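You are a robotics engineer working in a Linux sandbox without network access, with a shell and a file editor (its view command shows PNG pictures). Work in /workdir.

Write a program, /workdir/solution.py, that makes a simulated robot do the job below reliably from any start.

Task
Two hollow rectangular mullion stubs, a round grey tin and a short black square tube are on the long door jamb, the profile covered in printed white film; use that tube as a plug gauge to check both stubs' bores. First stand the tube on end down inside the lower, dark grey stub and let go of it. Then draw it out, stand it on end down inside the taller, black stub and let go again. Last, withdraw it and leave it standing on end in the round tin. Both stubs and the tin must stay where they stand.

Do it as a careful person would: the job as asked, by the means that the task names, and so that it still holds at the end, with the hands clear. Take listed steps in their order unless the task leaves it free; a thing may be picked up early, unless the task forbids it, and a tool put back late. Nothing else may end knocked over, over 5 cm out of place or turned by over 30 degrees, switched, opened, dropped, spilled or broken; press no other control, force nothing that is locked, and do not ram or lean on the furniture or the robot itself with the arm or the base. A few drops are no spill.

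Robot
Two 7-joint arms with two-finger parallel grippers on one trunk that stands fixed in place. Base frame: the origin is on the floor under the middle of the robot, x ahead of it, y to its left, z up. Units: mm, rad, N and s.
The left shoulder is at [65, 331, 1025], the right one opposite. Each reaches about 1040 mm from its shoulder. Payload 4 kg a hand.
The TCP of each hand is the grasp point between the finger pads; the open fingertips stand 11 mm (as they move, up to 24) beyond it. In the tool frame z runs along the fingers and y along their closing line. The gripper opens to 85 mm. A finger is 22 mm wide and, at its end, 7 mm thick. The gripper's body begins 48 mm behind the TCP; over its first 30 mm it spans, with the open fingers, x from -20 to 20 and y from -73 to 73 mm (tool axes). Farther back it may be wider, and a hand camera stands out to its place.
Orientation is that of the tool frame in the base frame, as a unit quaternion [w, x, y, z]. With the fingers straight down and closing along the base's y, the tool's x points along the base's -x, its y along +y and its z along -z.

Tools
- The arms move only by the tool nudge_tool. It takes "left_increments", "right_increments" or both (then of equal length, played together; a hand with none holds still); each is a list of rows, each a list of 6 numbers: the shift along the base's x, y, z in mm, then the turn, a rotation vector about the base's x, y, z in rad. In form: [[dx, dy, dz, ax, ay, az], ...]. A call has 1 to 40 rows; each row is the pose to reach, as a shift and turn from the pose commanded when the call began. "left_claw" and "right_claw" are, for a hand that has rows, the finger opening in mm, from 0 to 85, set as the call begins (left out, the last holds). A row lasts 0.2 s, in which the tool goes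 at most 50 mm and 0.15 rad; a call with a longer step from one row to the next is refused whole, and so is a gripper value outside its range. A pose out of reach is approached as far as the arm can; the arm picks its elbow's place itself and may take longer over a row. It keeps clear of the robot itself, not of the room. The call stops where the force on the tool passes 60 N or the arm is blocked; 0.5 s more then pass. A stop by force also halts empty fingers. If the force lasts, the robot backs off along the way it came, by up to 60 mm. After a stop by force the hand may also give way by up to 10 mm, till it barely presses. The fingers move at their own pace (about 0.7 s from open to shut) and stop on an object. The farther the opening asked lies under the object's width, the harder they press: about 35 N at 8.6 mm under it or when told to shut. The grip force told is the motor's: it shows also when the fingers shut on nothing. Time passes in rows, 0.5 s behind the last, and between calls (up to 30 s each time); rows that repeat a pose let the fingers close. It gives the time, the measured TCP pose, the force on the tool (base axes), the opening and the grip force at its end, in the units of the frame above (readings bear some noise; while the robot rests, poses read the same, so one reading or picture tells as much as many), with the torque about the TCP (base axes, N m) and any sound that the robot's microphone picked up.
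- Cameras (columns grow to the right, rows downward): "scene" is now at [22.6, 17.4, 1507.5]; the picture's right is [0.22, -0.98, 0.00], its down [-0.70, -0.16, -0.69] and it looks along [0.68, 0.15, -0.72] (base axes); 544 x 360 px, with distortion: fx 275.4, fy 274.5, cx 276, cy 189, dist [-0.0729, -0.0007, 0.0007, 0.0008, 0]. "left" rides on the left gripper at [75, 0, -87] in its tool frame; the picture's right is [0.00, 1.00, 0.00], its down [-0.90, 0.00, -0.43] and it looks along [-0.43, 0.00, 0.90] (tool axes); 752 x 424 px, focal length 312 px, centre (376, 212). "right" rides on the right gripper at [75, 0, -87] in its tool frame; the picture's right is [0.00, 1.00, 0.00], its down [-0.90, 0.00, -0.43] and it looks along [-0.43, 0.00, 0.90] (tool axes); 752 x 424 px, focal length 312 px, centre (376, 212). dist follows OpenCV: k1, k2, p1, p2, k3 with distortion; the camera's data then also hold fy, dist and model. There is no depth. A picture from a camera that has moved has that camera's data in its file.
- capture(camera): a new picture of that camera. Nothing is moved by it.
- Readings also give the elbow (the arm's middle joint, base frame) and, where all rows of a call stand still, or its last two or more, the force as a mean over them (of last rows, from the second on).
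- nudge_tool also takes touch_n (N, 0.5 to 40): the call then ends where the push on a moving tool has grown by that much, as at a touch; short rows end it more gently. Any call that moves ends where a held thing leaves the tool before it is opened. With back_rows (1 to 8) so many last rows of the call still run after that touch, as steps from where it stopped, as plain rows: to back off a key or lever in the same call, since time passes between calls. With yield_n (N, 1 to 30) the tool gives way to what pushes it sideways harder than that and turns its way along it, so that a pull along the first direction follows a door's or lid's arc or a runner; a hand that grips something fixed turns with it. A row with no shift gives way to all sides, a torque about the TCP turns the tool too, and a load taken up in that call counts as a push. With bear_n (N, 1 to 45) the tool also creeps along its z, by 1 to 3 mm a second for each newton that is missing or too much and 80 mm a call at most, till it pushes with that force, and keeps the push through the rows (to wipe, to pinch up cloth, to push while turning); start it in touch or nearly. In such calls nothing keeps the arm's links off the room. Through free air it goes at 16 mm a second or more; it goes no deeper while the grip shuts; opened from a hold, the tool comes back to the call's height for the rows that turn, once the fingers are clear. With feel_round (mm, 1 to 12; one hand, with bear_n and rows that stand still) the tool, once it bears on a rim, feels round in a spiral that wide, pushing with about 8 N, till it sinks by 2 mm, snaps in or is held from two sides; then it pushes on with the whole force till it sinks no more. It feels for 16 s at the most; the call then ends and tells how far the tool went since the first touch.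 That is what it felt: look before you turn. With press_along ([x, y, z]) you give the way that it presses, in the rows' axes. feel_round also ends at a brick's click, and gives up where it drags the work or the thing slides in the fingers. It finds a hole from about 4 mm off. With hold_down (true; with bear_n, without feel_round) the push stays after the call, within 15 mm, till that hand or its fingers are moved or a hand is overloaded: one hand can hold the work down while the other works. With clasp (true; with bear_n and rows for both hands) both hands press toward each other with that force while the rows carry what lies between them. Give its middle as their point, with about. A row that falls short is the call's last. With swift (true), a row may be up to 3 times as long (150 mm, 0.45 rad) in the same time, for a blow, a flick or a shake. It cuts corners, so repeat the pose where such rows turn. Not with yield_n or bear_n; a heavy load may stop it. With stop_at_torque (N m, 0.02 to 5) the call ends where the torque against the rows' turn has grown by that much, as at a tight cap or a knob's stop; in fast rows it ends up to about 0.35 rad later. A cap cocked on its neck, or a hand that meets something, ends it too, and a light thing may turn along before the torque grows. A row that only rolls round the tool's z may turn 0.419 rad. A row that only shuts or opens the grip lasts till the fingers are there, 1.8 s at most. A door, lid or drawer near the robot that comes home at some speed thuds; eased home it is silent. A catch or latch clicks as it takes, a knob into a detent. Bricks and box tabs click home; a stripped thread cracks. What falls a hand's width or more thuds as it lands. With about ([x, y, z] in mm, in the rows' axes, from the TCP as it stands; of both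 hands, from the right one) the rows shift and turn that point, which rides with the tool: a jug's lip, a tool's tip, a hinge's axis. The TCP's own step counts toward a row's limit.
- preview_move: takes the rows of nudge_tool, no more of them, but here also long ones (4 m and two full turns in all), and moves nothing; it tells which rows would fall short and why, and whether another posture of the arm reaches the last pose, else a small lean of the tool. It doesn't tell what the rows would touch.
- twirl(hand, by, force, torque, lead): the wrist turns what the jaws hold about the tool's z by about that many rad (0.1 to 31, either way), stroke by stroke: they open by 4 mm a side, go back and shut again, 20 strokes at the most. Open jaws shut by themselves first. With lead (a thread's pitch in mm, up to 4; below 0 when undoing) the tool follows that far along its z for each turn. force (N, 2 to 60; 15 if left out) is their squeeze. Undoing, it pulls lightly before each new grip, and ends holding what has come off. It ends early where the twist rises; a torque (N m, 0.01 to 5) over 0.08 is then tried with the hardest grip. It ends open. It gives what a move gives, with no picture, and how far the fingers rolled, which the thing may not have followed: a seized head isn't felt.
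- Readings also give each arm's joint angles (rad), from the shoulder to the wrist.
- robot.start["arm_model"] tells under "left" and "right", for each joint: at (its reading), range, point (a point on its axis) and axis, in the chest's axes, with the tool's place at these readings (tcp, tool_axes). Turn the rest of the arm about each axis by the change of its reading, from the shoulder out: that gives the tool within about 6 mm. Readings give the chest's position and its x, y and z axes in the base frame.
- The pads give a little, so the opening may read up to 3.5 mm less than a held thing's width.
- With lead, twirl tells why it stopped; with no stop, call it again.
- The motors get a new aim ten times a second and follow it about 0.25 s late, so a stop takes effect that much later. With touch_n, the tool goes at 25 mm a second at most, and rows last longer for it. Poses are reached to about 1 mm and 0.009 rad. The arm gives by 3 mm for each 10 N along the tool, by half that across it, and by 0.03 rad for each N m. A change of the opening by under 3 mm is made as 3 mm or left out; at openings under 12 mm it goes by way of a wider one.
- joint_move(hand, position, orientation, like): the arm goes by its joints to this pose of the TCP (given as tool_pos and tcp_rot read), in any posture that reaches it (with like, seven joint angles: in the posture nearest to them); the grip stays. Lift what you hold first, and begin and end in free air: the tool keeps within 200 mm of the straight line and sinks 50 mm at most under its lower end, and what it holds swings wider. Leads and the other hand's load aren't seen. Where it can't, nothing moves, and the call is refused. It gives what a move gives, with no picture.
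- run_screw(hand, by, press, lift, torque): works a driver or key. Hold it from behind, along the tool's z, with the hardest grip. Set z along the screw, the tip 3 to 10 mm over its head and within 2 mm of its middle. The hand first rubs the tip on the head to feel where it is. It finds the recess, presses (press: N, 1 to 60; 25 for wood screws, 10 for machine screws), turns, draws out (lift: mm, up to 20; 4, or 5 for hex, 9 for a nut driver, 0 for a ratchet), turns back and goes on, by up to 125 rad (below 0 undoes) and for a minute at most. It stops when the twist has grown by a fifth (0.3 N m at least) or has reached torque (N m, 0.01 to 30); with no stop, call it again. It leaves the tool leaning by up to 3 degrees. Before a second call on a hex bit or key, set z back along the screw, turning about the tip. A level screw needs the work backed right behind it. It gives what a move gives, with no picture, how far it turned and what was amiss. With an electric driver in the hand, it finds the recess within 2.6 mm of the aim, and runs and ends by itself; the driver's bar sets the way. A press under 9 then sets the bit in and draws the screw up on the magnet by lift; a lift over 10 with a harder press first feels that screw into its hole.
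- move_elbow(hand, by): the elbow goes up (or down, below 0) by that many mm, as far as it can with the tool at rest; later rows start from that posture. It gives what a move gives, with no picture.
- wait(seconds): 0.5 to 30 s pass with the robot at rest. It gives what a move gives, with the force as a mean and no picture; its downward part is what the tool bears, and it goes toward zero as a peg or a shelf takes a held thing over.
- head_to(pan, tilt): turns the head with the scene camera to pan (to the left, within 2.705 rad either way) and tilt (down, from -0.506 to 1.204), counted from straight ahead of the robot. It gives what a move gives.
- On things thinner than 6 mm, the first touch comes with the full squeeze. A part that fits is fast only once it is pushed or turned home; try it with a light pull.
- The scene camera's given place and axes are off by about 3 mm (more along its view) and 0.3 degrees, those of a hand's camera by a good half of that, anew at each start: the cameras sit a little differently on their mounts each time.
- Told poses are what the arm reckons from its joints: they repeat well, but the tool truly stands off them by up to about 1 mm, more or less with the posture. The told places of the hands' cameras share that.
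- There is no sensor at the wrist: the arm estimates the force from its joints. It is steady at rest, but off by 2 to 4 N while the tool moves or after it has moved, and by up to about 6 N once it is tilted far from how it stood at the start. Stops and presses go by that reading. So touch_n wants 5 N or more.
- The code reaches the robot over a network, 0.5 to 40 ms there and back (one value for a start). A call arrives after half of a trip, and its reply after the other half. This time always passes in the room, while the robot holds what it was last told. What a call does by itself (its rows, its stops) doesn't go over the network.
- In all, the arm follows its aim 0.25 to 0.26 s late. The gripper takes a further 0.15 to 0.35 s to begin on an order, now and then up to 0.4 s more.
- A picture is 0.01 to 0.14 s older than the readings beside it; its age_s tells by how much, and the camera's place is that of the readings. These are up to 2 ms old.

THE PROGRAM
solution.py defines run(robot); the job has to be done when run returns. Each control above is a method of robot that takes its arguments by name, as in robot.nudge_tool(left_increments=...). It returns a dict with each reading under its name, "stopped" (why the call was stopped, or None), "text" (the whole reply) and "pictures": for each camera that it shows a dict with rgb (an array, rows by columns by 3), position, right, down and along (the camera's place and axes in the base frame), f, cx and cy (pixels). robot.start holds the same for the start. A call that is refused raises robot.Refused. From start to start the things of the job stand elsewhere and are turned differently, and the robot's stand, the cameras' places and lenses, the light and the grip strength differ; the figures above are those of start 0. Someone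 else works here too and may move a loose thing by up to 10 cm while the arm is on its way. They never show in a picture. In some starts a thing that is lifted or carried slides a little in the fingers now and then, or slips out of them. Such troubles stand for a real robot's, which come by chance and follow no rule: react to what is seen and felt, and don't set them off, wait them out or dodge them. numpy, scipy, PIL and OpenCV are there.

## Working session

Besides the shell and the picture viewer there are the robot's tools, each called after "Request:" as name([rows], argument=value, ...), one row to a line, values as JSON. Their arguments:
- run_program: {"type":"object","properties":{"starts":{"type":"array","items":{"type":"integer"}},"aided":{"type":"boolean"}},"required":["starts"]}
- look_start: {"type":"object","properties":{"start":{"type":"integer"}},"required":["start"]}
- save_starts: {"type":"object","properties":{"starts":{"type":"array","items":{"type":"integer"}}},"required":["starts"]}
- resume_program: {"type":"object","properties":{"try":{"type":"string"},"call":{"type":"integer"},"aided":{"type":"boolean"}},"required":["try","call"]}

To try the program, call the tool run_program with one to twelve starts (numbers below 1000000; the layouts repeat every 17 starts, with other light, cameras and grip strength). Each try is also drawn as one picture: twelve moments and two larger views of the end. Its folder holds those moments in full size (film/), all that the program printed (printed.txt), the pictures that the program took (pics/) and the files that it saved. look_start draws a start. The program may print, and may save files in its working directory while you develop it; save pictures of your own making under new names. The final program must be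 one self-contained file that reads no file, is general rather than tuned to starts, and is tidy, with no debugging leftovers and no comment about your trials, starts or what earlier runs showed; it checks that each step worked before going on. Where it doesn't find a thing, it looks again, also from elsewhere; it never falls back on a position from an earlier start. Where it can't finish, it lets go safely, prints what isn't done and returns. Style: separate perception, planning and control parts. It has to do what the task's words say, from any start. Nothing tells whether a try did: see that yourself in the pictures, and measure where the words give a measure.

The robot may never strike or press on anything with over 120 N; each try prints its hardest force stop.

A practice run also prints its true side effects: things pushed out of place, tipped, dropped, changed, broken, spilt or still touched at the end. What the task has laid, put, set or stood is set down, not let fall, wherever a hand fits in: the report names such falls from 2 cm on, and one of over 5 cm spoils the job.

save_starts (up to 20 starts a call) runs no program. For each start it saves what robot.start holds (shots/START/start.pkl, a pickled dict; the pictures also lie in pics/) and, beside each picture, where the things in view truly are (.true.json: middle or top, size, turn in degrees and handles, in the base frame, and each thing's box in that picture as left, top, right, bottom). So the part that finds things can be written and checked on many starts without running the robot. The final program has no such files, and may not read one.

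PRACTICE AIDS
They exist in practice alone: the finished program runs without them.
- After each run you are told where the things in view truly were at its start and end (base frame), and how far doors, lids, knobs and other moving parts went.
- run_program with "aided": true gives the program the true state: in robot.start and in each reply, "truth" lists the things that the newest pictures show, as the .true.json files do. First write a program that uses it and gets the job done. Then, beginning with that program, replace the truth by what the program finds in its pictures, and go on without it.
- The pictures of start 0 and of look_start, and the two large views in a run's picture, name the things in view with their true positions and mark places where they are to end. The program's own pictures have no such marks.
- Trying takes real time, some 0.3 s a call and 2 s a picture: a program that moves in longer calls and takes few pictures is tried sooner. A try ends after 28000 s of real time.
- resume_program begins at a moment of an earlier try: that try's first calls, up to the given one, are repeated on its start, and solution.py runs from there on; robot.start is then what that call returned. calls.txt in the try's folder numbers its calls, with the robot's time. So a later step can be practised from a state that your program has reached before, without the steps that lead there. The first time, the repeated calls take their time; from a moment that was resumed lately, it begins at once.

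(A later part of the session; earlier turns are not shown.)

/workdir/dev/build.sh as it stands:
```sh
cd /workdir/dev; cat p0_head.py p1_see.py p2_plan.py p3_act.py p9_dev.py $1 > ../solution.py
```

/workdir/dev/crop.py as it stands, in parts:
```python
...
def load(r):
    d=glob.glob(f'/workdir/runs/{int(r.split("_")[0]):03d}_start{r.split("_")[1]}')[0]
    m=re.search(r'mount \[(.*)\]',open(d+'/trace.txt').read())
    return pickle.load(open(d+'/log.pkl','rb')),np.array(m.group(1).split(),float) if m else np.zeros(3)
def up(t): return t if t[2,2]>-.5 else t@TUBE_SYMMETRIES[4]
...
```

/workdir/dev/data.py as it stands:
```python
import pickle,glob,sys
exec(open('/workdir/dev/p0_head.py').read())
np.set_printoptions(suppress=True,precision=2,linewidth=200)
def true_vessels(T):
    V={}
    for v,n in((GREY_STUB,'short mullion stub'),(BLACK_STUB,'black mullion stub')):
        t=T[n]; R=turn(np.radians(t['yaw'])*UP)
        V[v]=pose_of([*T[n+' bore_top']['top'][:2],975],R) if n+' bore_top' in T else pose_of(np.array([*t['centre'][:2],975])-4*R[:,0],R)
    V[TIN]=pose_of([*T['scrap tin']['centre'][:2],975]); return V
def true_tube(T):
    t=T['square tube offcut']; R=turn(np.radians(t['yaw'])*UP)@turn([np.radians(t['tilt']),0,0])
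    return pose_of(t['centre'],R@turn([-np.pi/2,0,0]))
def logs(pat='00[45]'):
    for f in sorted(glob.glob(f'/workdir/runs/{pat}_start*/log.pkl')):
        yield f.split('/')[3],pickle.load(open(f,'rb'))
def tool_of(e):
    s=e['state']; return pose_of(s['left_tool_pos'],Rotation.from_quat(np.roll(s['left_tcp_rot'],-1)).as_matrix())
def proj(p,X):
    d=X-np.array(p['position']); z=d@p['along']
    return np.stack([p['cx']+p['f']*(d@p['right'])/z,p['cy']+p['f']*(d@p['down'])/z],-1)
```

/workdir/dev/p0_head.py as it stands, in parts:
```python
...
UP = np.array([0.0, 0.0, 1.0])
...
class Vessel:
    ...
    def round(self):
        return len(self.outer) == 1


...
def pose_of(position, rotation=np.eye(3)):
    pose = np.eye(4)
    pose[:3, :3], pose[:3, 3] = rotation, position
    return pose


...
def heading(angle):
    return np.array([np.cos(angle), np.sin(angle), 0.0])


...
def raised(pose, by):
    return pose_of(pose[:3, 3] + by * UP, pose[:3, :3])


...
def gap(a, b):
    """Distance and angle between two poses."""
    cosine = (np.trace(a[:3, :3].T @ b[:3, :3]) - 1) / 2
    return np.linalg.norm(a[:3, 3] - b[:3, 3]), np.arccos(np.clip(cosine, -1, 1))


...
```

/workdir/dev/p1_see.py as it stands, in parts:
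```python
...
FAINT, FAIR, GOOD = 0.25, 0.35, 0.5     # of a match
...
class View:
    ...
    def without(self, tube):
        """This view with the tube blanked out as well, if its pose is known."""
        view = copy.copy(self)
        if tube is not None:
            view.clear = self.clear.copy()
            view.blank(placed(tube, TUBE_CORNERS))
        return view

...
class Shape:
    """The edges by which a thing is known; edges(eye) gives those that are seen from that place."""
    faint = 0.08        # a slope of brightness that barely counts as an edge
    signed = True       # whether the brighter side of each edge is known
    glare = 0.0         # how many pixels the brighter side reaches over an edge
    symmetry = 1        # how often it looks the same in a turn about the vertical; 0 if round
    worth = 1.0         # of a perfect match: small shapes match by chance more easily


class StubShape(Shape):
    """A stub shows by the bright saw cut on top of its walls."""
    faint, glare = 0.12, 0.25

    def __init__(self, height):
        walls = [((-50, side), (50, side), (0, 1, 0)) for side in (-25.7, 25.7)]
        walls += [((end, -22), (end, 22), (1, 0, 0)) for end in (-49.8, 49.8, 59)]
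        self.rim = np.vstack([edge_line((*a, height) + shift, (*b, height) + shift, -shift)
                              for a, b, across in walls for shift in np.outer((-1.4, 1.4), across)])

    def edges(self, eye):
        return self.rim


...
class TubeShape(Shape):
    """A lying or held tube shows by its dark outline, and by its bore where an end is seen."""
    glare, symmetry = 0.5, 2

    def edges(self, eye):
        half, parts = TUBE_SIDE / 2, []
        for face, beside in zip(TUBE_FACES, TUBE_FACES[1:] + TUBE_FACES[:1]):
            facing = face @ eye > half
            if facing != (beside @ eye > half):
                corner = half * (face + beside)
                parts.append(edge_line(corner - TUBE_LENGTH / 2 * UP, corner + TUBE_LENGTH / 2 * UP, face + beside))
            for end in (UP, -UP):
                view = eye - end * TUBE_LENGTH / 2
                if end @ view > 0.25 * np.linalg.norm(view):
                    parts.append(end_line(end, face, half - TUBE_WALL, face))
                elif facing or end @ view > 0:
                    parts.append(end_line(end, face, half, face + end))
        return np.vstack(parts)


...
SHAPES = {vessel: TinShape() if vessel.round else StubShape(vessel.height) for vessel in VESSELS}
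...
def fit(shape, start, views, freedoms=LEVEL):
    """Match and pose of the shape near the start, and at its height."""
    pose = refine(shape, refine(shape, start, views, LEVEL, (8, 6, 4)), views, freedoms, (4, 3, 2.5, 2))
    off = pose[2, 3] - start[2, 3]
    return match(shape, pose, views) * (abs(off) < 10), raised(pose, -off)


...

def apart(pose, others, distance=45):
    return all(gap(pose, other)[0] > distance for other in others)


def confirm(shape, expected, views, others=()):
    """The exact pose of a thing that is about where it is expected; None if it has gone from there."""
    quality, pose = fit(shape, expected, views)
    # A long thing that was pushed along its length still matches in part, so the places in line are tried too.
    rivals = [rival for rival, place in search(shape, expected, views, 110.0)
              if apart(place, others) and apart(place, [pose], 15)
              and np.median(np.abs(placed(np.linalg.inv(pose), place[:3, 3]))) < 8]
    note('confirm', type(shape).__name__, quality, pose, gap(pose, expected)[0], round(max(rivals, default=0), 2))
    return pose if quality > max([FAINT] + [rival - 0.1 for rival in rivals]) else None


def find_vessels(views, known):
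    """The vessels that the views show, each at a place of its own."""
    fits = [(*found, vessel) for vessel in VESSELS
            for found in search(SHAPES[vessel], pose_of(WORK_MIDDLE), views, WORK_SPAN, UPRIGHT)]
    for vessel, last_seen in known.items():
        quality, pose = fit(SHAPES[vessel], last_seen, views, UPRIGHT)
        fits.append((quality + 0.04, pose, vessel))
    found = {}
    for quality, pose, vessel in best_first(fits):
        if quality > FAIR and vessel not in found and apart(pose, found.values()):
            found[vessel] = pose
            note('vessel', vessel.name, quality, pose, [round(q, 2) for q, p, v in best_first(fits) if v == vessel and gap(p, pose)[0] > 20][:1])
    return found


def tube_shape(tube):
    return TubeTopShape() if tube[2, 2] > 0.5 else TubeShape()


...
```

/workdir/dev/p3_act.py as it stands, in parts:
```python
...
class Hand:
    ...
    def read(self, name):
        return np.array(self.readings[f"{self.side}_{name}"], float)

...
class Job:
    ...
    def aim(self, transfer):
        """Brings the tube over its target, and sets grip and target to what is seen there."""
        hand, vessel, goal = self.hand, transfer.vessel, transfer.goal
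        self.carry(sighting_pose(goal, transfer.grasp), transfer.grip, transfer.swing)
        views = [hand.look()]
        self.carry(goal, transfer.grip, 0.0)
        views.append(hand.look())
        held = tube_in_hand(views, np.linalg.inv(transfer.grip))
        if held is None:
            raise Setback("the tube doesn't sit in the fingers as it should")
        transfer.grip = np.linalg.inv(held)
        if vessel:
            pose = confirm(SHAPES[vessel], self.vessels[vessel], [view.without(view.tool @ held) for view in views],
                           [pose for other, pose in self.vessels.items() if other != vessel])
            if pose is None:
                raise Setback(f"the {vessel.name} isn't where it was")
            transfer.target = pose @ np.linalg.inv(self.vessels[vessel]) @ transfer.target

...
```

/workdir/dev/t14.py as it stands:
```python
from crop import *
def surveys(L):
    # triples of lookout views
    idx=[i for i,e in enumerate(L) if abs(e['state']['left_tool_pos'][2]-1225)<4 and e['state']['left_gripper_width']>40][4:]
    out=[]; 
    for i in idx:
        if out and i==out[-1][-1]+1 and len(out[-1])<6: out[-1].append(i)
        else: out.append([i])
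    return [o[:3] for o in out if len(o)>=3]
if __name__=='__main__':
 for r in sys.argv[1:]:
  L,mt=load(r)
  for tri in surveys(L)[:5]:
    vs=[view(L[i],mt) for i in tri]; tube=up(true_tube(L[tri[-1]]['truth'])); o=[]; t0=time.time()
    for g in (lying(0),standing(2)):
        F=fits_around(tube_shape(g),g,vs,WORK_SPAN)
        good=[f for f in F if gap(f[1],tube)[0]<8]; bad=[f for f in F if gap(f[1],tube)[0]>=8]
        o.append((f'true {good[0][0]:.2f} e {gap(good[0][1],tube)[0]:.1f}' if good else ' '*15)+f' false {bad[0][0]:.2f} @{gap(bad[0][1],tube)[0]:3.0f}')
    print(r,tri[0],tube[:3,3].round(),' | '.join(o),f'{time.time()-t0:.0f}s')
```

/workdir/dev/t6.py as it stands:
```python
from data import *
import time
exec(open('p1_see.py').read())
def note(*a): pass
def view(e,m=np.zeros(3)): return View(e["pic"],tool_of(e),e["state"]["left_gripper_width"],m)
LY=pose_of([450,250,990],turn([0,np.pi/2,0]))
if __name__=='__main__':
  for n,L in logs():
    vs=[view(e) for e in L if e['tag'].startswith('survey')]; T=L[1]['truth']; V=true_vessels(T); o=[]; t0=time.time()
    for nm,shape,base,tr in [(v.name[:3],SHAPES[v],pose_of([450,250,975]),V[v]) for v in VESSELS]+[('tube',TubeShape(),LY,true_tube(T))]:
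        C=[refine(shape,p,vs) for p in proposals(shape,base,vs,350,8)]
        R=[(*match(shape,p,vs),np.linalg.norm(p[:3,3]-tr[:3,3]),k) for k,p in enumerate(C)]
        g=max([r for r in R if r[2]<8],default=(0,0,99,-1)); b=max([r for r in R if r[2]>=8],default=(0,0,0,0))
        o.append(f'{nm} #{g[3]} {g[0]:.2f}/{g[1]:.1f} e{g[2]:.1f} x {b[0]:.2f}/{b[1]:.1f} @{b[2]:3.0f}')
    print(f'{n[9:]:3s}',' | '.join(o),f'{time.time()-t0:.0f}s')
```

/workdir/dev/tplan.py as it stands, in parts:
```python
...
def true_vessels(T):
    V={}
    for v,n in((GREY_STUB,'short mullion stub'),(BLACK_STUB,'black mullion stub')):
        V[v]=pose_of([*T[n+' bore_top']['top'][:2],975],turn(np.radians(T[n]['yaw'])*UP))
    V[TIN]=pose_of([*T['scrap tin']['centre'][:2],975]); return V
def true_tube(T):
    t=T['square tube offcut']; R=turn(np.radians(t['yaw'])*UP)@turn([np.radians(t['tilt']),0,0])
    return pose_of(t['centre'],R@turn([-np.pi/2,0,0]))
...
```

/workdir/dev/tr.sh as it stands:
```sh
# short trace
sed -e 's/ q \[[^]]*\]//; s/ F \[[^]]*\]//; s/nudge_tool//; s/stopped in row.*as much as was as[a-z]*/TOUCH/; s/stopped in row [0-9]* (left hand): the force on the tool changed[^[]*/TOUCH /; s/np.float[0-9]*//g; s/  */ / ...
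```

Request:
run_program(starts=[62,63,64,66,68,70], aided=true)

```text
start 62: the program ran to its end; ended at 352 s after 158 calls; force stops 0; side effects: none; picture: runs/010_start62/film.png
truly, at the start (base frame, mm): square tube offcut middle [568.0, 332.0, 990.0], turned 42.0 degrees; short mullion stub bore top [322.0, 112.0, 975.0], turned -44.0 degrees; black mullion stub bore top [456.0, 244.0, 975.0], turned 48.0 degrees; scrap tin top [614.0, 417.0, 979.0], turned -155.0 degrees; short mullion stub middle [325.0, 109.0, 997.0], turned -44.0 degrees; jamb end channel middle [231.0, 16.0, 959.0], slid to 7.0 (shut 0.0, open 20.0); black mullion stub middle [459.0, 247.0, 1007.0], turned 48.0 degrees; white wedge middle [665.0, 99.0, 935.0], turned -45.0 degrees; scrap tin middle [614.0, 417.0, 1005.0], turned -155.0 degrees; short black offcut middle [535.0, -203.0, 812.0], turned 61.0 degrees
truly, at the end (base frame, mm): square tube offcut middle [614.0, 417.0, 1054.0], turned -134.0 degrees; short mullion stub bore top [322.0, 112.0, 975.0], turned -44.0 degrees; black mullion stub bore top [456.0, 244.0, 975.0], turned 48.0 degrees; scrap tin top [614.0, 417.0, 979.0], turned -155.0 degrees; black mullion stub middle [459.0, 247.0, 1007.0], turned 48.0 degrees; jamb end channel middle [231.0, 16.0, 959.0], slid to 7.0 (shut 0.0, open 20.0); scrap tin middle [614.0, 417.0, 1005.0], turned -155.0 degrees; short mullion stub middle [325.0, 109.0, 997.0], turned -44.0 degrees; black head profile middle [330.0, 794.0, 952.0], turned -45.0 degrees; long grey offcut middle [443.0, -336.0, 805.0], turned -35.0 degrees; driver bit middle [502.0, -243.0, 810.0], turned 49.0 degrees; driver bit middle [510.0, -250.0, 810.0], turned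 49.0 degrees
truly, parts that move: jamb end channel slides from 0 (shut) to 20 (open) mm: 7 at the start, 7 to 7 on the way, 7 at the end
Setback: the hand didn't get where it should (out of reach).
Setback: the tube isn't where it was.
Setback: the tube isn't where it was.
Both bores are checked and the tube stands in the tin.

start 63: the program ran to its end; ended at 197 s after 109 calls; force stops 0; side effects: none; picture: runs/010_start63/film.png
truly, at the start (base frame, mm): square tube offcut middle [473.0, 237.0, 990.0], turned 44.0 degrees; short mullion stub bore top [252.0, 41.0, 975.0], turned -44.0 degrees; black mullion stub bore top [336.0, 132.0, 975.0], turned 42.0 degrees; scrap tin top [559.0, 380.0, 979.0], turned -112.0 degrees; black mullion stub middle [339.0, 135.0, 1007.0], turned 42.0 degrees; short mullion stub middle [255.0, 38.0, 997.0], turned -44.0 degrees; jamb end channel middle [160.0, -55.0, 959.0], slid to 7.0 (shut 0.0, open 20.0); scrap tin middle [559.0, 380.0, 1005.0], turned -112.0 degrees; white wedge middle [594.0, 28.0, 935.0], turned -45.0 degrees
truly, at the end (base frame, mm): square tube offcut middle [560.0, 382.0, 1054.0], turned 135.0 degrees; short mullion stub bore top [252.0, 41.0, 975.0], turned -44.0 degrees; black mullion stub bore top [336.0, 132.0, 975.0], turned 42.0 degrees; scrap tin top [559.0, 380.0, 979.0], turned -112.0 degrees; scrap tin middle [559.0, 380.0, 1005.0], turned -112.0 degrees; short mullion stub middle [255.0, 38.0, 997.0], turned -44.0 degrees; jamb end channel middle [160.0, -55.0, 959.0], slid to 7.0 (shut 0.0, open 20.0); black head profile middle [260.0, 723.0, 952.0], turned -45.0 degrees; black mullion stub middle [339.0, 135.0, 1007.0], turned 42.0 degrees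; driver bit middle [431.0, -314.0, 810.0], turned 49.0 degrees; short black offcut middle [464.0, -274.0, 812.0], turned 61.0 degrees; driver bit middle [439.0, -321.0, 810.0], turned 49.0 degrees; small bit box middle [435.0, -318.0, 807.0], turned -41.0 degrees; tall white offcut middle [480.0, -324.0, 815.0], turned -26.0 degrees; teal tapping block middle [499.0, -264.0, 813.0], turned -25.0 degrees; long grey offcut middle [372.0, -407.0, 805.0], turned -35.0 degrees
truly, parts that move: jamb end channel slides from 0 (shut) to 20 (open) mm: 7 at the start, 7 to 7 on the way, 7 at the end
Setback: the hand didn't get where it should (out of reach).
Both bores are checked and the tube stands in the tin.

start 64: the program ran to its end; ended at 271 s after 134 calls; force stops 0; side effects: none; picture: runs/010_start64/film.png
truly, at the start (base frame, mm): square tube offcut middle [533.0, 321.0, 990.0], turned -152.0 degrees; short mullion stub bore top [322.0, 112.0, 975.0], turned -44.0 degrees; black mullion stub bore top [417.0, 195.0, 975.0], turned -153.0 degrees; scrap tin top [586.0, 412.0, 979.0], turned 54.0 degrees; short mullion stub middle [325.0, 109.0, 997.0], turned -44.0 degrees; black mullion stub middle [414.0, 193.0, 1007.0], turned -153.0 degrees; jamb end channel middle [231.0, 16.0, 959.0], slid to 7.0 (shut 0.0, open 20.0); white wedge middle [665.0, 99.0, 935.0], turned -45.0 degrees; scrap tin middle [586.0, 412.0, 1005.0], turned 54.0 degrees; short black offcut middle [535.0, -203.0, 812.0], turned 61.0 degrees; teal tapping block middle [569.0, -193.0, 813.0], turned -25.0 degrees; black head profile middle [330.0, 794.0, 952.0], turned -45.0 degrees; front jamb screw middle [707.0, 495.0, 964.0], turned -45.0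 degrees
truly, at the end (base frame, mm): square tube offcut middle [587.0, 412.0, 1054.0], turned 45.0 degrees; short mullion stub bore top [322.0, 112.0, 975.0], turned -44.0 degrees; black mullion stub bore top [417.0, 195.0, 975.0], turned -153.0 degrees; scrap tin top [586.0, 412.0, 979.0], turned 54.0 degrees; scrap tin middle [586.0, 412.0, 1005.0], turned 54.0 degrees; black mullion stub middle [414.0, 193.0, 1007.0], turned -153.0 degrees; jamb end channel middle [231.0, 16.0, 959.0], slid to 7.0 (shut 0.0, open 20.0); short mullion stub middle [325.0, 109.0, 997.0], turned -44.0 degrees; black head profile middle [330.0, 794.0, 952.0], turned -45.0 degrees; long grey offcut middle [443.0, -336.0, 805.0], turned -35.0 degrees; driver bit middle [502.0, -243.0, 810.0], turned 49.0 degrees; driver bit middle [510.0, -250.0, 810.0], turned 49.0 degrees
truly, parts that move: jamb end channel slides from 0 (shut) to 20 (open) mm: 7 at the start, 7 to 7 on the way, 7 at the end
Setback: the hand didn't get where it should (out of reach).
Both bores are checked and the tube stands in the tin.

start 66: the program ran to its end; ended at 258 s after 136 calls; force stops 0; side effects: none; picture: runs/010_start66/film.png
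truly, at the start (base frame, mm): square tube offcut middle [508.0, 336.0, 990.0], turned 90.0 degrees; short mullion stub bore top [287.0, 147.0, 975.0], turned -44.0 degrees; black mullion stub bore top [356.0, 236.0, 975.0], turned -56.0 degrees; scrap tin top [595.0, 480.0, 979.0], turned 97.0 degrees; scrap tin middle [595.0, 480.0, 1005.0], turned 97.0 degrees; short mullion stub middle [290.0, 144.0, 997.0], turned -44.0 degrees; black mullion stub middle [359.0, 233.0, 1007.0], turned -56.0 degrees; jamb end channel middle [196.0, 51.0, 959.0], slid to 7.0 (shut 0.0, open 20.0); black head profile middle [295.0, 829.0, 952.0], turned -45.0 degrees; white wedge middle [629.0, 134.0, 935.0], turned -45.0 degrees; door jamb profile middle [754.0, 612.0, 952.0], turned -45.0 degrees
truly, at the end (base frame, mm): square tube offcut middle [595.0, 478.0, 1054.0], turned -134.0 degrees; short mullion stub bore top [287.0, 147.0, 975.0], turned -44.0 degrees; black mullion stub bore top [354.0, 234.0, 975.0], turned -56.0 degrees; scrap tin top [595.0, 480.0, 979.0], turned 97.0 degrees; black mullion stub middle [356.0, 231.0, 1007.0], turned -56.0 degrees; scrap tin middle [595.0, 480.0, 1005.0], turned 97.0 degrees; short mullion stub middle [290.0, 144.0, 997.0], turned -44.0 degrees; jamb end channel middle [196.0, 51.0, 959.0], slid to 7.0 (shut 0.0, open 20.0); long grey offcut middle [407.0, -301.0, 805.0], turned -35.0 degrees; driver bit middle [466.0, -208.0, 810.0], turned 49.0 degrees; driver bit middle [474.0, -215.0, 810.0], turned 49.0 degrees; long thin white offcut middle [414.0, -349.0, 802.0], turned -30.0 degrees; steel air screwdriver middle [472.0, -374.0, 834.0], turned -27.0 degrees; steel air screwdriver trigger middle [496.0, -334.0,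 820.0], slid to -0.0 (shut 0.0, open 6.0); black head profile middle [295.0, 829.0, 952.0], turned -45.0 degrees; small bit box middle [471.0, -212.0, 807.0], turned -41.0 degrees
truly, parts that move: jamb end channel slides from 0 (shut) to 20 (open) mm: 7 at the start, 7 to 7 on the way, 7 at the end; steel air screwdriver trigger slides from 0 (shut) to 6 (open) mm: -0 at the start, -0 to -0 on the way, -0 at the end
Setback: the hand didn't get where it should (out of reach).
Both bores are checked and the tube stands in the tin.

start 68: the program ran to its end; ended at 273 s after 136 calls; force stops 0; side effects: none; picture: runs/010_start68/film.png
truly, at the start (base frame, mm): square tube offcut middle [443.0, 326.0, 990.0], turned 41.0 degrees; short mullion stub bore top [252.0, 112.0, 975.0], turned -44.0 degrees; black mullion stub bore top [364.0, 230.0, 975.0], turned 167.0 degrees; scrap tin top [546.0, 387.0, 979.0], turned 136.0 degrees; short mullion stub middle [255.0, 109.0, 997.0], turned -44.0 degrees; black mullion stub middle [361.0, 231.0, 1007.0], turned 167.0 degrees; scrap tin middle [546.0, 387.0, 1005.0], turned 136.0 degrees; jamb end channel middle [160.0, 16.0, 959.0], slid to 7.0 (shut 0.0, open 20.0); white wedge middle [594.0, 99.0, 935.0], turned -45.0 degrees; front jamb screw middle [636.0, 495.0, 964.0], turned -45.0 degrees; black head profile middle [260.0, 794.0, 952.0], turned -45.0 degrees
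truly, at the end (base frame, mm): square tube offcut middle [546.0, 387.0, 1054.0], turned -90.0 degrees; short mullion stub bore top [252.0, 112.0, 975.0], turned -44.0 degrees; black mullion stub bore top [362.0, 227.0, 975.0], turned 166.0 degrees; scrap tin top [546.0, 387.0, 979.0], turned 136.0 degrees; black mullion stub middle [358.0, 228.0, 1007.0], turned 166.0 degrees; scrap tin middle [546.0, 387.0, 1005.0], turned 136.0 degrees; jamb end channel middle [160.0, 16.0, 959.0], slid to 7.0 (shut 0.0, open 20.0); black head profile middle [260.0, 794.0, 952.0], turned -45.0 degrees; short mullion stub middle [255.0, 109.0, 997.0], turned -44.0 degrees; driver bit middle [431.0, -243.0, 810.0], turned 49.0 degrees; driver bit middle [439.0, -250.0, 810.0], turned 49.0 degrees; long grey offcut middle [372.0, -336.0, 805.0], turned -35.0 degrees; small bit box middle [435.0, -247.0, 807.0], turned -41.0 degrees; tall white offcut middle [481.0, -253.0, 815.0], turned -26.0 degrees; short black offcut middle [464.0, -203.0, 812.0], turned 61.0 degrees; steel air screwdriver middle [437.0, -410.0, 834.0], turned -27.0 degrees
truly, parts that move: jamb end channel slides from 0 (shut) to 20 (open) mm: 7 at the start, 7 to 7 on the way, 7 at the end; steel air screwdriver trigger slides from 0 (shut) to 6 (open) mm: -0 at the start, -0 to -0 on the way, -0 at the end; steel air screwdriver direction switch slides from 0 (shut) to 12 (open) mm: 0 at the start, 0 to 0 on the way, 0 at the end
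Setback: the hand didn't get where it should (out of reach).
Both bores are checked and the tube stands in the tin.

start 70: the program ran to its end; ended at 205 s after 109 calls; force stops 0; side effects: none; picture: runs/010_start70/film.png
truly, at the start (base frame, mm): square tube offcut middle [509.0, 368.0, 990.0], turned 45.0 degrees; short mullion stub bore top [287.0, 147.0, 975.0], turned -44.0 degrees; black mullion stub bore top [357.0, 226.0, 975.0], turned 117.0 degrees; scrap tin top [582.0, 424.0, 979.0], turned -50.0 degrees; short mullion stub middle [290.0, 144.0, 997.0], turned -44.0 degrees; black mullion stub middle [356.0, 230.0, 1007.0], turned 117.0 degrees; jamb end channel middle [196.0, 51.0, 959.0], slid to 7.0 (shut 0.0, open 20.0); white wedge middle [629.0, 135.0, 935.0], turned -45.0 degrees; scrap tin middle [582.0, 424.0, 1005.0], turned -50.0 degrees; short black offcut middle [500.0, -168.0, 812.0], turned 61.0 degrees; teal tapping block middle [534.0, -158.0, 813.0], turned -25.0 degrees
truly, at the end (base frame, mm): square tube offcut middle [583.0, 424.0, 1054.0], turned -136.0 degrees; short mullion stub bore top [287.0, 147.0, 975.0], turned -44.0 degrees; black mullion stub bore top [357.0, 226.0, 975.0], turned 117.0 degrees; scrap tin top [582.0, 424.0, 979.0], turned -50.0 degrees; black mullion stub middle [356.0, 230.0, 1007.0], turned 117.0 degrees; scrap tin middle [582.0, 424.0, 1005.0], turned -50.0 degrees; short mullion stub middle [290.0, 144.0, 997.0], turned -44.0 degrees; jamb end channel middle [196.0, 51.0, 959.0], slid to 7.0 (shut 0.0, open 20.0); long grey offcut middle [408.0, -300.0, 805.0], turned -35.0 degrees; driver bit middle [466.0, -208.0, 810.0], turned 49.0 degrees; driver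 bit middle [475.0, -215.0, 810.0], turned 49.0 degrees; long thin white offcut middle [414.0, -349.0, 802.0], turned -30.0 degrees; steel air screwdriver middle [472.0, -374.0, 834.0], turned -27.0 degrees; steel air screwdriver trigger middle [496.0, -333.0, 820.0], slid to -0.0 (shut 0.0, open 6.0); small bit box middle [471.0, -211.0, 807.0], turned -41.0 degrees; black head profile middle [295.0, 829.0, 952.0], turned -45.0 degrees
truly, parts that move: jamb end channel slides from 0 (shut) to 20 (open) mm: 7 at the start, 7 to 7 on the way, 7 at the end; steel air screwdriver trigger slides from 0 (shut) to 6 (open) mm: -0 at the start, -0 to -0 on the way, -0 at the end; steel air screwdriver direction switch slides from 0 (shut) to 12 (open) mm: 0 at the start, 0 to 0 on the way, 0 at the end
Setback: the hand didn't get where it should (out of reach).
Both bores are checked and the tube stands in the tin.
```

```bash
cd /workdir/dev; for s in 62 63 64 66 68 70; do echo == $s; sh tr.sh 010_start$s | awk '/DROP/{f=1} f' | grep -E '^(DROP|tube (ly|fa)|plan|confirm|inhand)|left_claw.: 0' | head -$([ $s = 62 ] && echo 16 || echo 8) | cut -c1-125; done
```

```text
== 62
DROP at [600.8, 296.0, 1067.5]
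#23 62.10 {'left_claw': 0} [600.8, 295.9, 1067.5] w 0.00 17.70 [573.0, 329.0, 990.0] 44.00 0 
tube lying_fits 0.59 [571.3 329. 990. ] yaw 134 z [-0.69 0.72 0. ] [(0.24)]
plan grey stub False 2.79 0.12 [13. 0. 50.] yaw 0 z [-1. 0. -0.]
confirm TubeShape 0.46 [572.8 329. 990. ] yaw -17 z [ 0.69 -0.72 -0. ] 1.52 0.57
tube lying_fits 0.57 [571.5 328.8 990. ] yaw 134 z [-0.69 0.72 0. ] [(0.33)]
plan grey stub False 3.68 0.12 [13. 0. 50.] yaw 0 z [-1. 0. -0.]
confirm TubeShape 0.41 [572.7 328.8 990. ] yaw -17 z [ 0.69 -0.72 -0. ] 1.24 0.57
tube lying_fits 0.57 [571. 328.9 990. ] yaw 134 z [-0.69 0.72 0. ] [(0.32)]
plan grey stub False 4.37 0.12 [15. 0. 5.] yaw 0 z [-0.97 0. -0.26]
confirm TubeShape 0.49 [570.9 330.8 990. ] yaw -17 z [ 0.69 -0.72 -0. ] 1.95 0.18
#62 176.50 {'left_claw': 0} [574.4, 326.8, 1004.8] w 30.00 21.80 [573.0, 329.0, 990.0] 44.00 0 
inhand 0.69 [-1.2 -0.7 2.7] yaw 0 z [0. 0. 1.]
tube lying_fits 0.54 [539.8 338.8 990. ] yaw 136 z [-0.72 0.69 0. ] [(0.26)]
plan grey stub True 0.92 0.15 [11.8 0. 35. ] yaw 0 z [-0.57 0. -0.82]
confirm TubeShape 0.53 [539.1 340.1 990. ] yaw -73 z [-0.72 0.69 0. ] 1.40 0.33
== 63
DROP at [447.6, 264.1, 1042.8]
#23 53.70 {'left_claw': 0} [447.7, 264.1, 1042.8] w 0.00 22.60 [471.0, 240.0, 990.0] 44.00 0 
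tube lying_fits 0.63 [469.6 240.7 990. ] yaw 134 z [-0.69 0.72 0. ] [(0.4)]
plan grey stub True 1.12 0.17 [13.7 0. 35. ] yaw 0 z [-0.71 0. -0.71]
confirm TubeShape 0.50 [470.4 240.9 990. ] yaw -75 z [-0.69 0.72 0. ] 0.85 0.28
#38 82.60 {'left_claw': 0} [445.8, 266.8, 1003.9] w 29.90 28.30 [471.0, 241.0, 990.0] 44.00 0 
inhand 0.79 [ 0.1 0.3 -1.3] yaw 0 z [0. 0. 1.]
confirm StubShape 0.63 [253.1 40.8 975. ] yaw -44 z [0. 0. 1.] 1.97 0.26
== 64
DROP at [543.5, 303.3, 1043.4]
#23 60.00 {'left_claw': 0} [543.5, 303.3, 1043.4] w 0.00 20.20 [535.0, 322.0, 990.0] -151.00 0 
tube lying_fits 0.57 [534.9 321.8 990. ] yaw 119 z [-0.48 0.88 0. ] [(0.23)]
plan grey stub False 1.28 0.11 [13. 0. 50.] yaw 0 z [-1. 0. -0.]
confirm TubeShape 0.51 [535.3 321.9 990. ] yaw -32 z [ 0.48 -0.88 -0. ] 0.42 0.48
#38 101.10 {'left_claw': 0} [559.5, 278.0, 1002.7] w 29.90 24.90 [535.0, 322.0, 990.0] -151.00 0 
inhand 0.61 [-0.8 -0.2 1.1] yaw 0 z [-0.01 0. 1. ]
tube lying_fits 0.64 [505.2 314.7 990. ] yaw 139 z [-0.76 0.65 0. ] [(0.34)]
== 66
DROP at [382.8, 310.5, 1128.8]
#25 56.50 {'left_claw': 0} [382.8, 310.4, 1128.8] w 0.00 19.30 [433.0, 304.0, 990.0] 124.00 0 
tube lying_fits 0.58 [433.3 305.4 990. ] yaw 34 z [0.83 0.56 0. ] [(0.25)]
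plan grey stub False 0.43 0.23 [13. 0. 5.] yaw 0 z [-1. 0. -0.]
confirm TubeShape 0.58 [434.3 304.8 990. ] yaw -117 z [-0.83 -0.56 -0. ] 1.11 0.45
#40 91.00 {'left_claw': 0} [429.8, 302.0, 1003.1] w 30.00 25.20 [433.0, 304.0, 990.0] 124.00 0 
inhand 0.70 [-1. -0.7 0.3] yaw 0 z [0.01 0. 1. ]
tube lying_fits 0.77 [479. 358.4 990. ] yaw 137 z [-0.73 0.68 0. ] [(0.42)]
== 68
DROP at [362.3, 299.0, 1143.5]
#25 58.00 {'left_claw': 0} [362.4, 298.7, 1143.7] w 0.00 23.90 [366.0, 433.0, 945.0] 7.00 90 
tube lying_fits 0.22 [ 255.5 107.1 1050. ] yaw -44 z [0. 0. 1.] [(0.2)]
tube fallen_fits 0.71 [366. 432.7 947. ] yaw -80 z [ 0.97 0.26 -0.01] [(0.39)]
plan grey stub False 1.14 0.24 [15. 0. 35.] yaw 0 z [-0.97 0. -0.26]
confirm TubeShape 0.64 [365.6 432.8 947. ] yaw 100 z [-0.97 -0.25 0.01] 0.49 0.26
#40 113.40 {'left_claw': 0} [331.1, 425.3, 962.2] w 30.10 30.00 [366.0, 433.0, 946.0] -75.00 93 
inhand 0.70 [-1.5 -0.7 -1.2] yaw 0 z [-0.04 0. 1. ]
== 70
DROP at [483.7, 393.8, 1043.1]
#23 54.00 {'left_claw': 0} [484.6, 393.2, 1042.6] w 0.00 17.50 [509.0, 369.0, 990.0] 45.00 0 
tube lying_fits 0.74 [509.2 369.4 990. ] yaw 135 z [-0.71 0.7 0. ] [(0.41)]
plan grey stub True 1.22 0.15 [13.7 0. 35. ] yaw 0 z [-0.71 0. -0.71]
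confirm TubeShape 0.58 [509.4 370.6 990. ] yaw -73 z [-0.71 0.7 0. ] 1.22 0.43
#38 82.90 {'left_claw': 0} [484.8, 394.7, 1004.0] w 29.90 21.70 [510.0, 370.0, 990.0] 45.00 0 
inhand 0.70 [-1.2 -0.8 0.5] yaw 0 z [-0.02 0. 1. ]
confirm StubShape 0.60 [287.4 147.1 975. ] yaw -44 z [0. 0. 1.] 1.05 0.42
```

```bash
cd /workdir/dev; python3 - <<'E'
s=open('p1_see.py').read()
def rep(a,b,n=1):
    global s
    assert s.count(a)==n,(s.count(a),a)
    s=s.replace(a,b)
a=s.index('def confirm('); b=s.index('def find_vessels(')
s=s[:a]+'''def confirm(shape, expected, views):
    """The exact pose of a thing that is about where it is expected; None if it has gone from there."""
    quality, pose = fit(shape, expected, views)
    # A long thing that was pushed along its length still matches in part.
    pushed = [fit(shape, expected @ pose_of(by * shape.lengthwise), views)[0] - 0.1
              for by in range(-96, 97, 8) if shape.lengthwise.any()]
    note('confirm', type(shape).__name__, quality, pose, gap(pose, expected)[0], round(max(pushed, default=0) + .1, 2))
    return pose if quality > max([FAINT] + pushed) else None


'''+s[b:]
rep('''def apart(pose, others, distance=45):
    return all(gap(pose, other)[0] > distance for other in others)


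''','')
rep('apart(pose, found.values())','all(gap(pose, other)[0] > 45 for other in found.values())')
rep('''small shapes match by chance more easily
''','''small shapes match by chance more easily
    lengthwise = np.zeros(3)    # the way along which most of its edges run, if there is one
''')
rep('faint, glare = 0.12, 0.25','faint, glare, lengthwise = 0.12, 0.25, heading(0.0)')
rep('glare, symmetry = 0.5, 2','glare, symmetry, lengthwise = 0.5, 2, UP')
open('p1_see.py','w').write(s)
s=open('p3_act.py').read()
rep('''[view.without(view.tool @ held) for view in views],
                           [pose for other, pose in self.vessels.items() if other != vessel])''','''[view.without(view.tool @ held) for view in views])''')
open('p3_act.py','w').write(s)
E
cat > t19.py <<'E'
from t14 import *
import t6
N=[]
t6.note=lambda *a: N.append(a)
rng=np.random.default_rng(0); res={}
def tally(k,ok): res.setdefault(k,[]).append(ok)
for r in sys.argv[1:]:
  L,mt=load(r); TV=true_vessels(L[6]['truth'])
  for i,e in enumerate(L):
    tube=up(true_tube(e['truth'])); w=e['state']['left_gripper_width']; z=e['state']['left_tool_pos'][2]; c=None
    if w>40 and 1060<z<1180: c=(tube_shape(tube),tube,[view(e,mt)])
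    elif w<40 and i+1<len(L) and L[i+1]['state']['left_gripper_width']<40 and abs(tube[2,2])>.9:
        t2=true_tube(L[i+1]['truth']); v=min(TV,key=lambda v:gap(TV[v],t2)[0]); c=(SHAPES[v],TV[v],[view(x,mt).without(true_tube(x['truth'])) for x in L[i:i+2]])
    if c:
        sh,p,vs=c; n=type(sh).__name__; N.clear(); ok=confirm(sh,raised(p,0)@pose_of(rng.normal(size=3)*1.2*(np.abs(p[2,:3])<.5)),vs) is not None; tally((n,'true'),ok); res.setdefault((n,'margin'),[]).append(N[0][2]-N[0][5] if sh.lengthwise.any() else N[0][2])
        for k in range(3):
            d=rng.uniform(20,100); a=rng.uniform(0,7)
            q=confirm(sh,pose_of(d*heading(a))@p,vs); tally((n,'moved'),q is None)
        if sh.lengthwise.any(): tally((n,'along'),confirm(sh,p@pose_of(rng.choice([-1,1])*rng.uniform(20,90)*sh.lengthwise),vs) is None)
for k in sorted(res): print(k,len(res[k]),np.round(np.sort(res[k])[:4],2) if k[1]=='margin' else round(np.mean(res[k]),2))
E
(python3 t19.py 8_15 8_20 8_41 8_46 8_50 8_55 7_9 > /tmp/a.txt & python3 t19.py 10_62 10_63 10_64 10_66 10_68 10_70 > /tmp/b.txt; wait; paste /tmp/a.txt /tmp/b.txt)
```

```text
('StubShape', 'along') 14 1.0	('StubShape', 'along') 12 1.0
('StubShape', 'margin') 14 [-0. -0. -0. -0.]	('StubShape', 'margin') 12 [-0. -0. -0. -0.]
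('StubShape', 'moved') 42 0.98	('StubShape', 'moved') 36 1.0
('StubShape', 'true') 14 1.0	('StubShape', 'true') 12 1.0
('TinShape', 'margin') 5 [0.47 0.48 0.53 0.53]	('TinShape', 'margin') 7 [0.47 0.48 0.54 0.55]
('TinShape', 'moved') 15 1.0	('TinShape', 'moved') 21 1.0
('TinShape', 'true') 5 1.0	('TinShape', 'true') 7 1.0
('TubeShape', 'along') 10 1.0	('TubeShape', 'along') 16 0.81
('TubeShape', 'margin') 10 [-0.01 -0.   -0.   -0.  ]	('TubeShape', 'margin') 16 [-0.16 -0.15 -0.11 -0.11]
('TubeShape', 'moved') 30 0.97	('TubeShape', 'moved') 48 1.0
('TubeShape', 'true') 10 1.0	('TubeShape', 'true') 16 0.75
('TubeTopShape', 'margin') 62 [0. 0. 0. 0.]	('TubeTopShape', 'margin') 14 [0.09 0.12 0.6  0.6 ]
('TubeTopShape', 'moved') 186 0.97	('TubeTopShape', 'moved') 42 0.98
('TubeTopShape', 'true') 62 0.68	('TubeTopShape', 'true') 14 0.86
```

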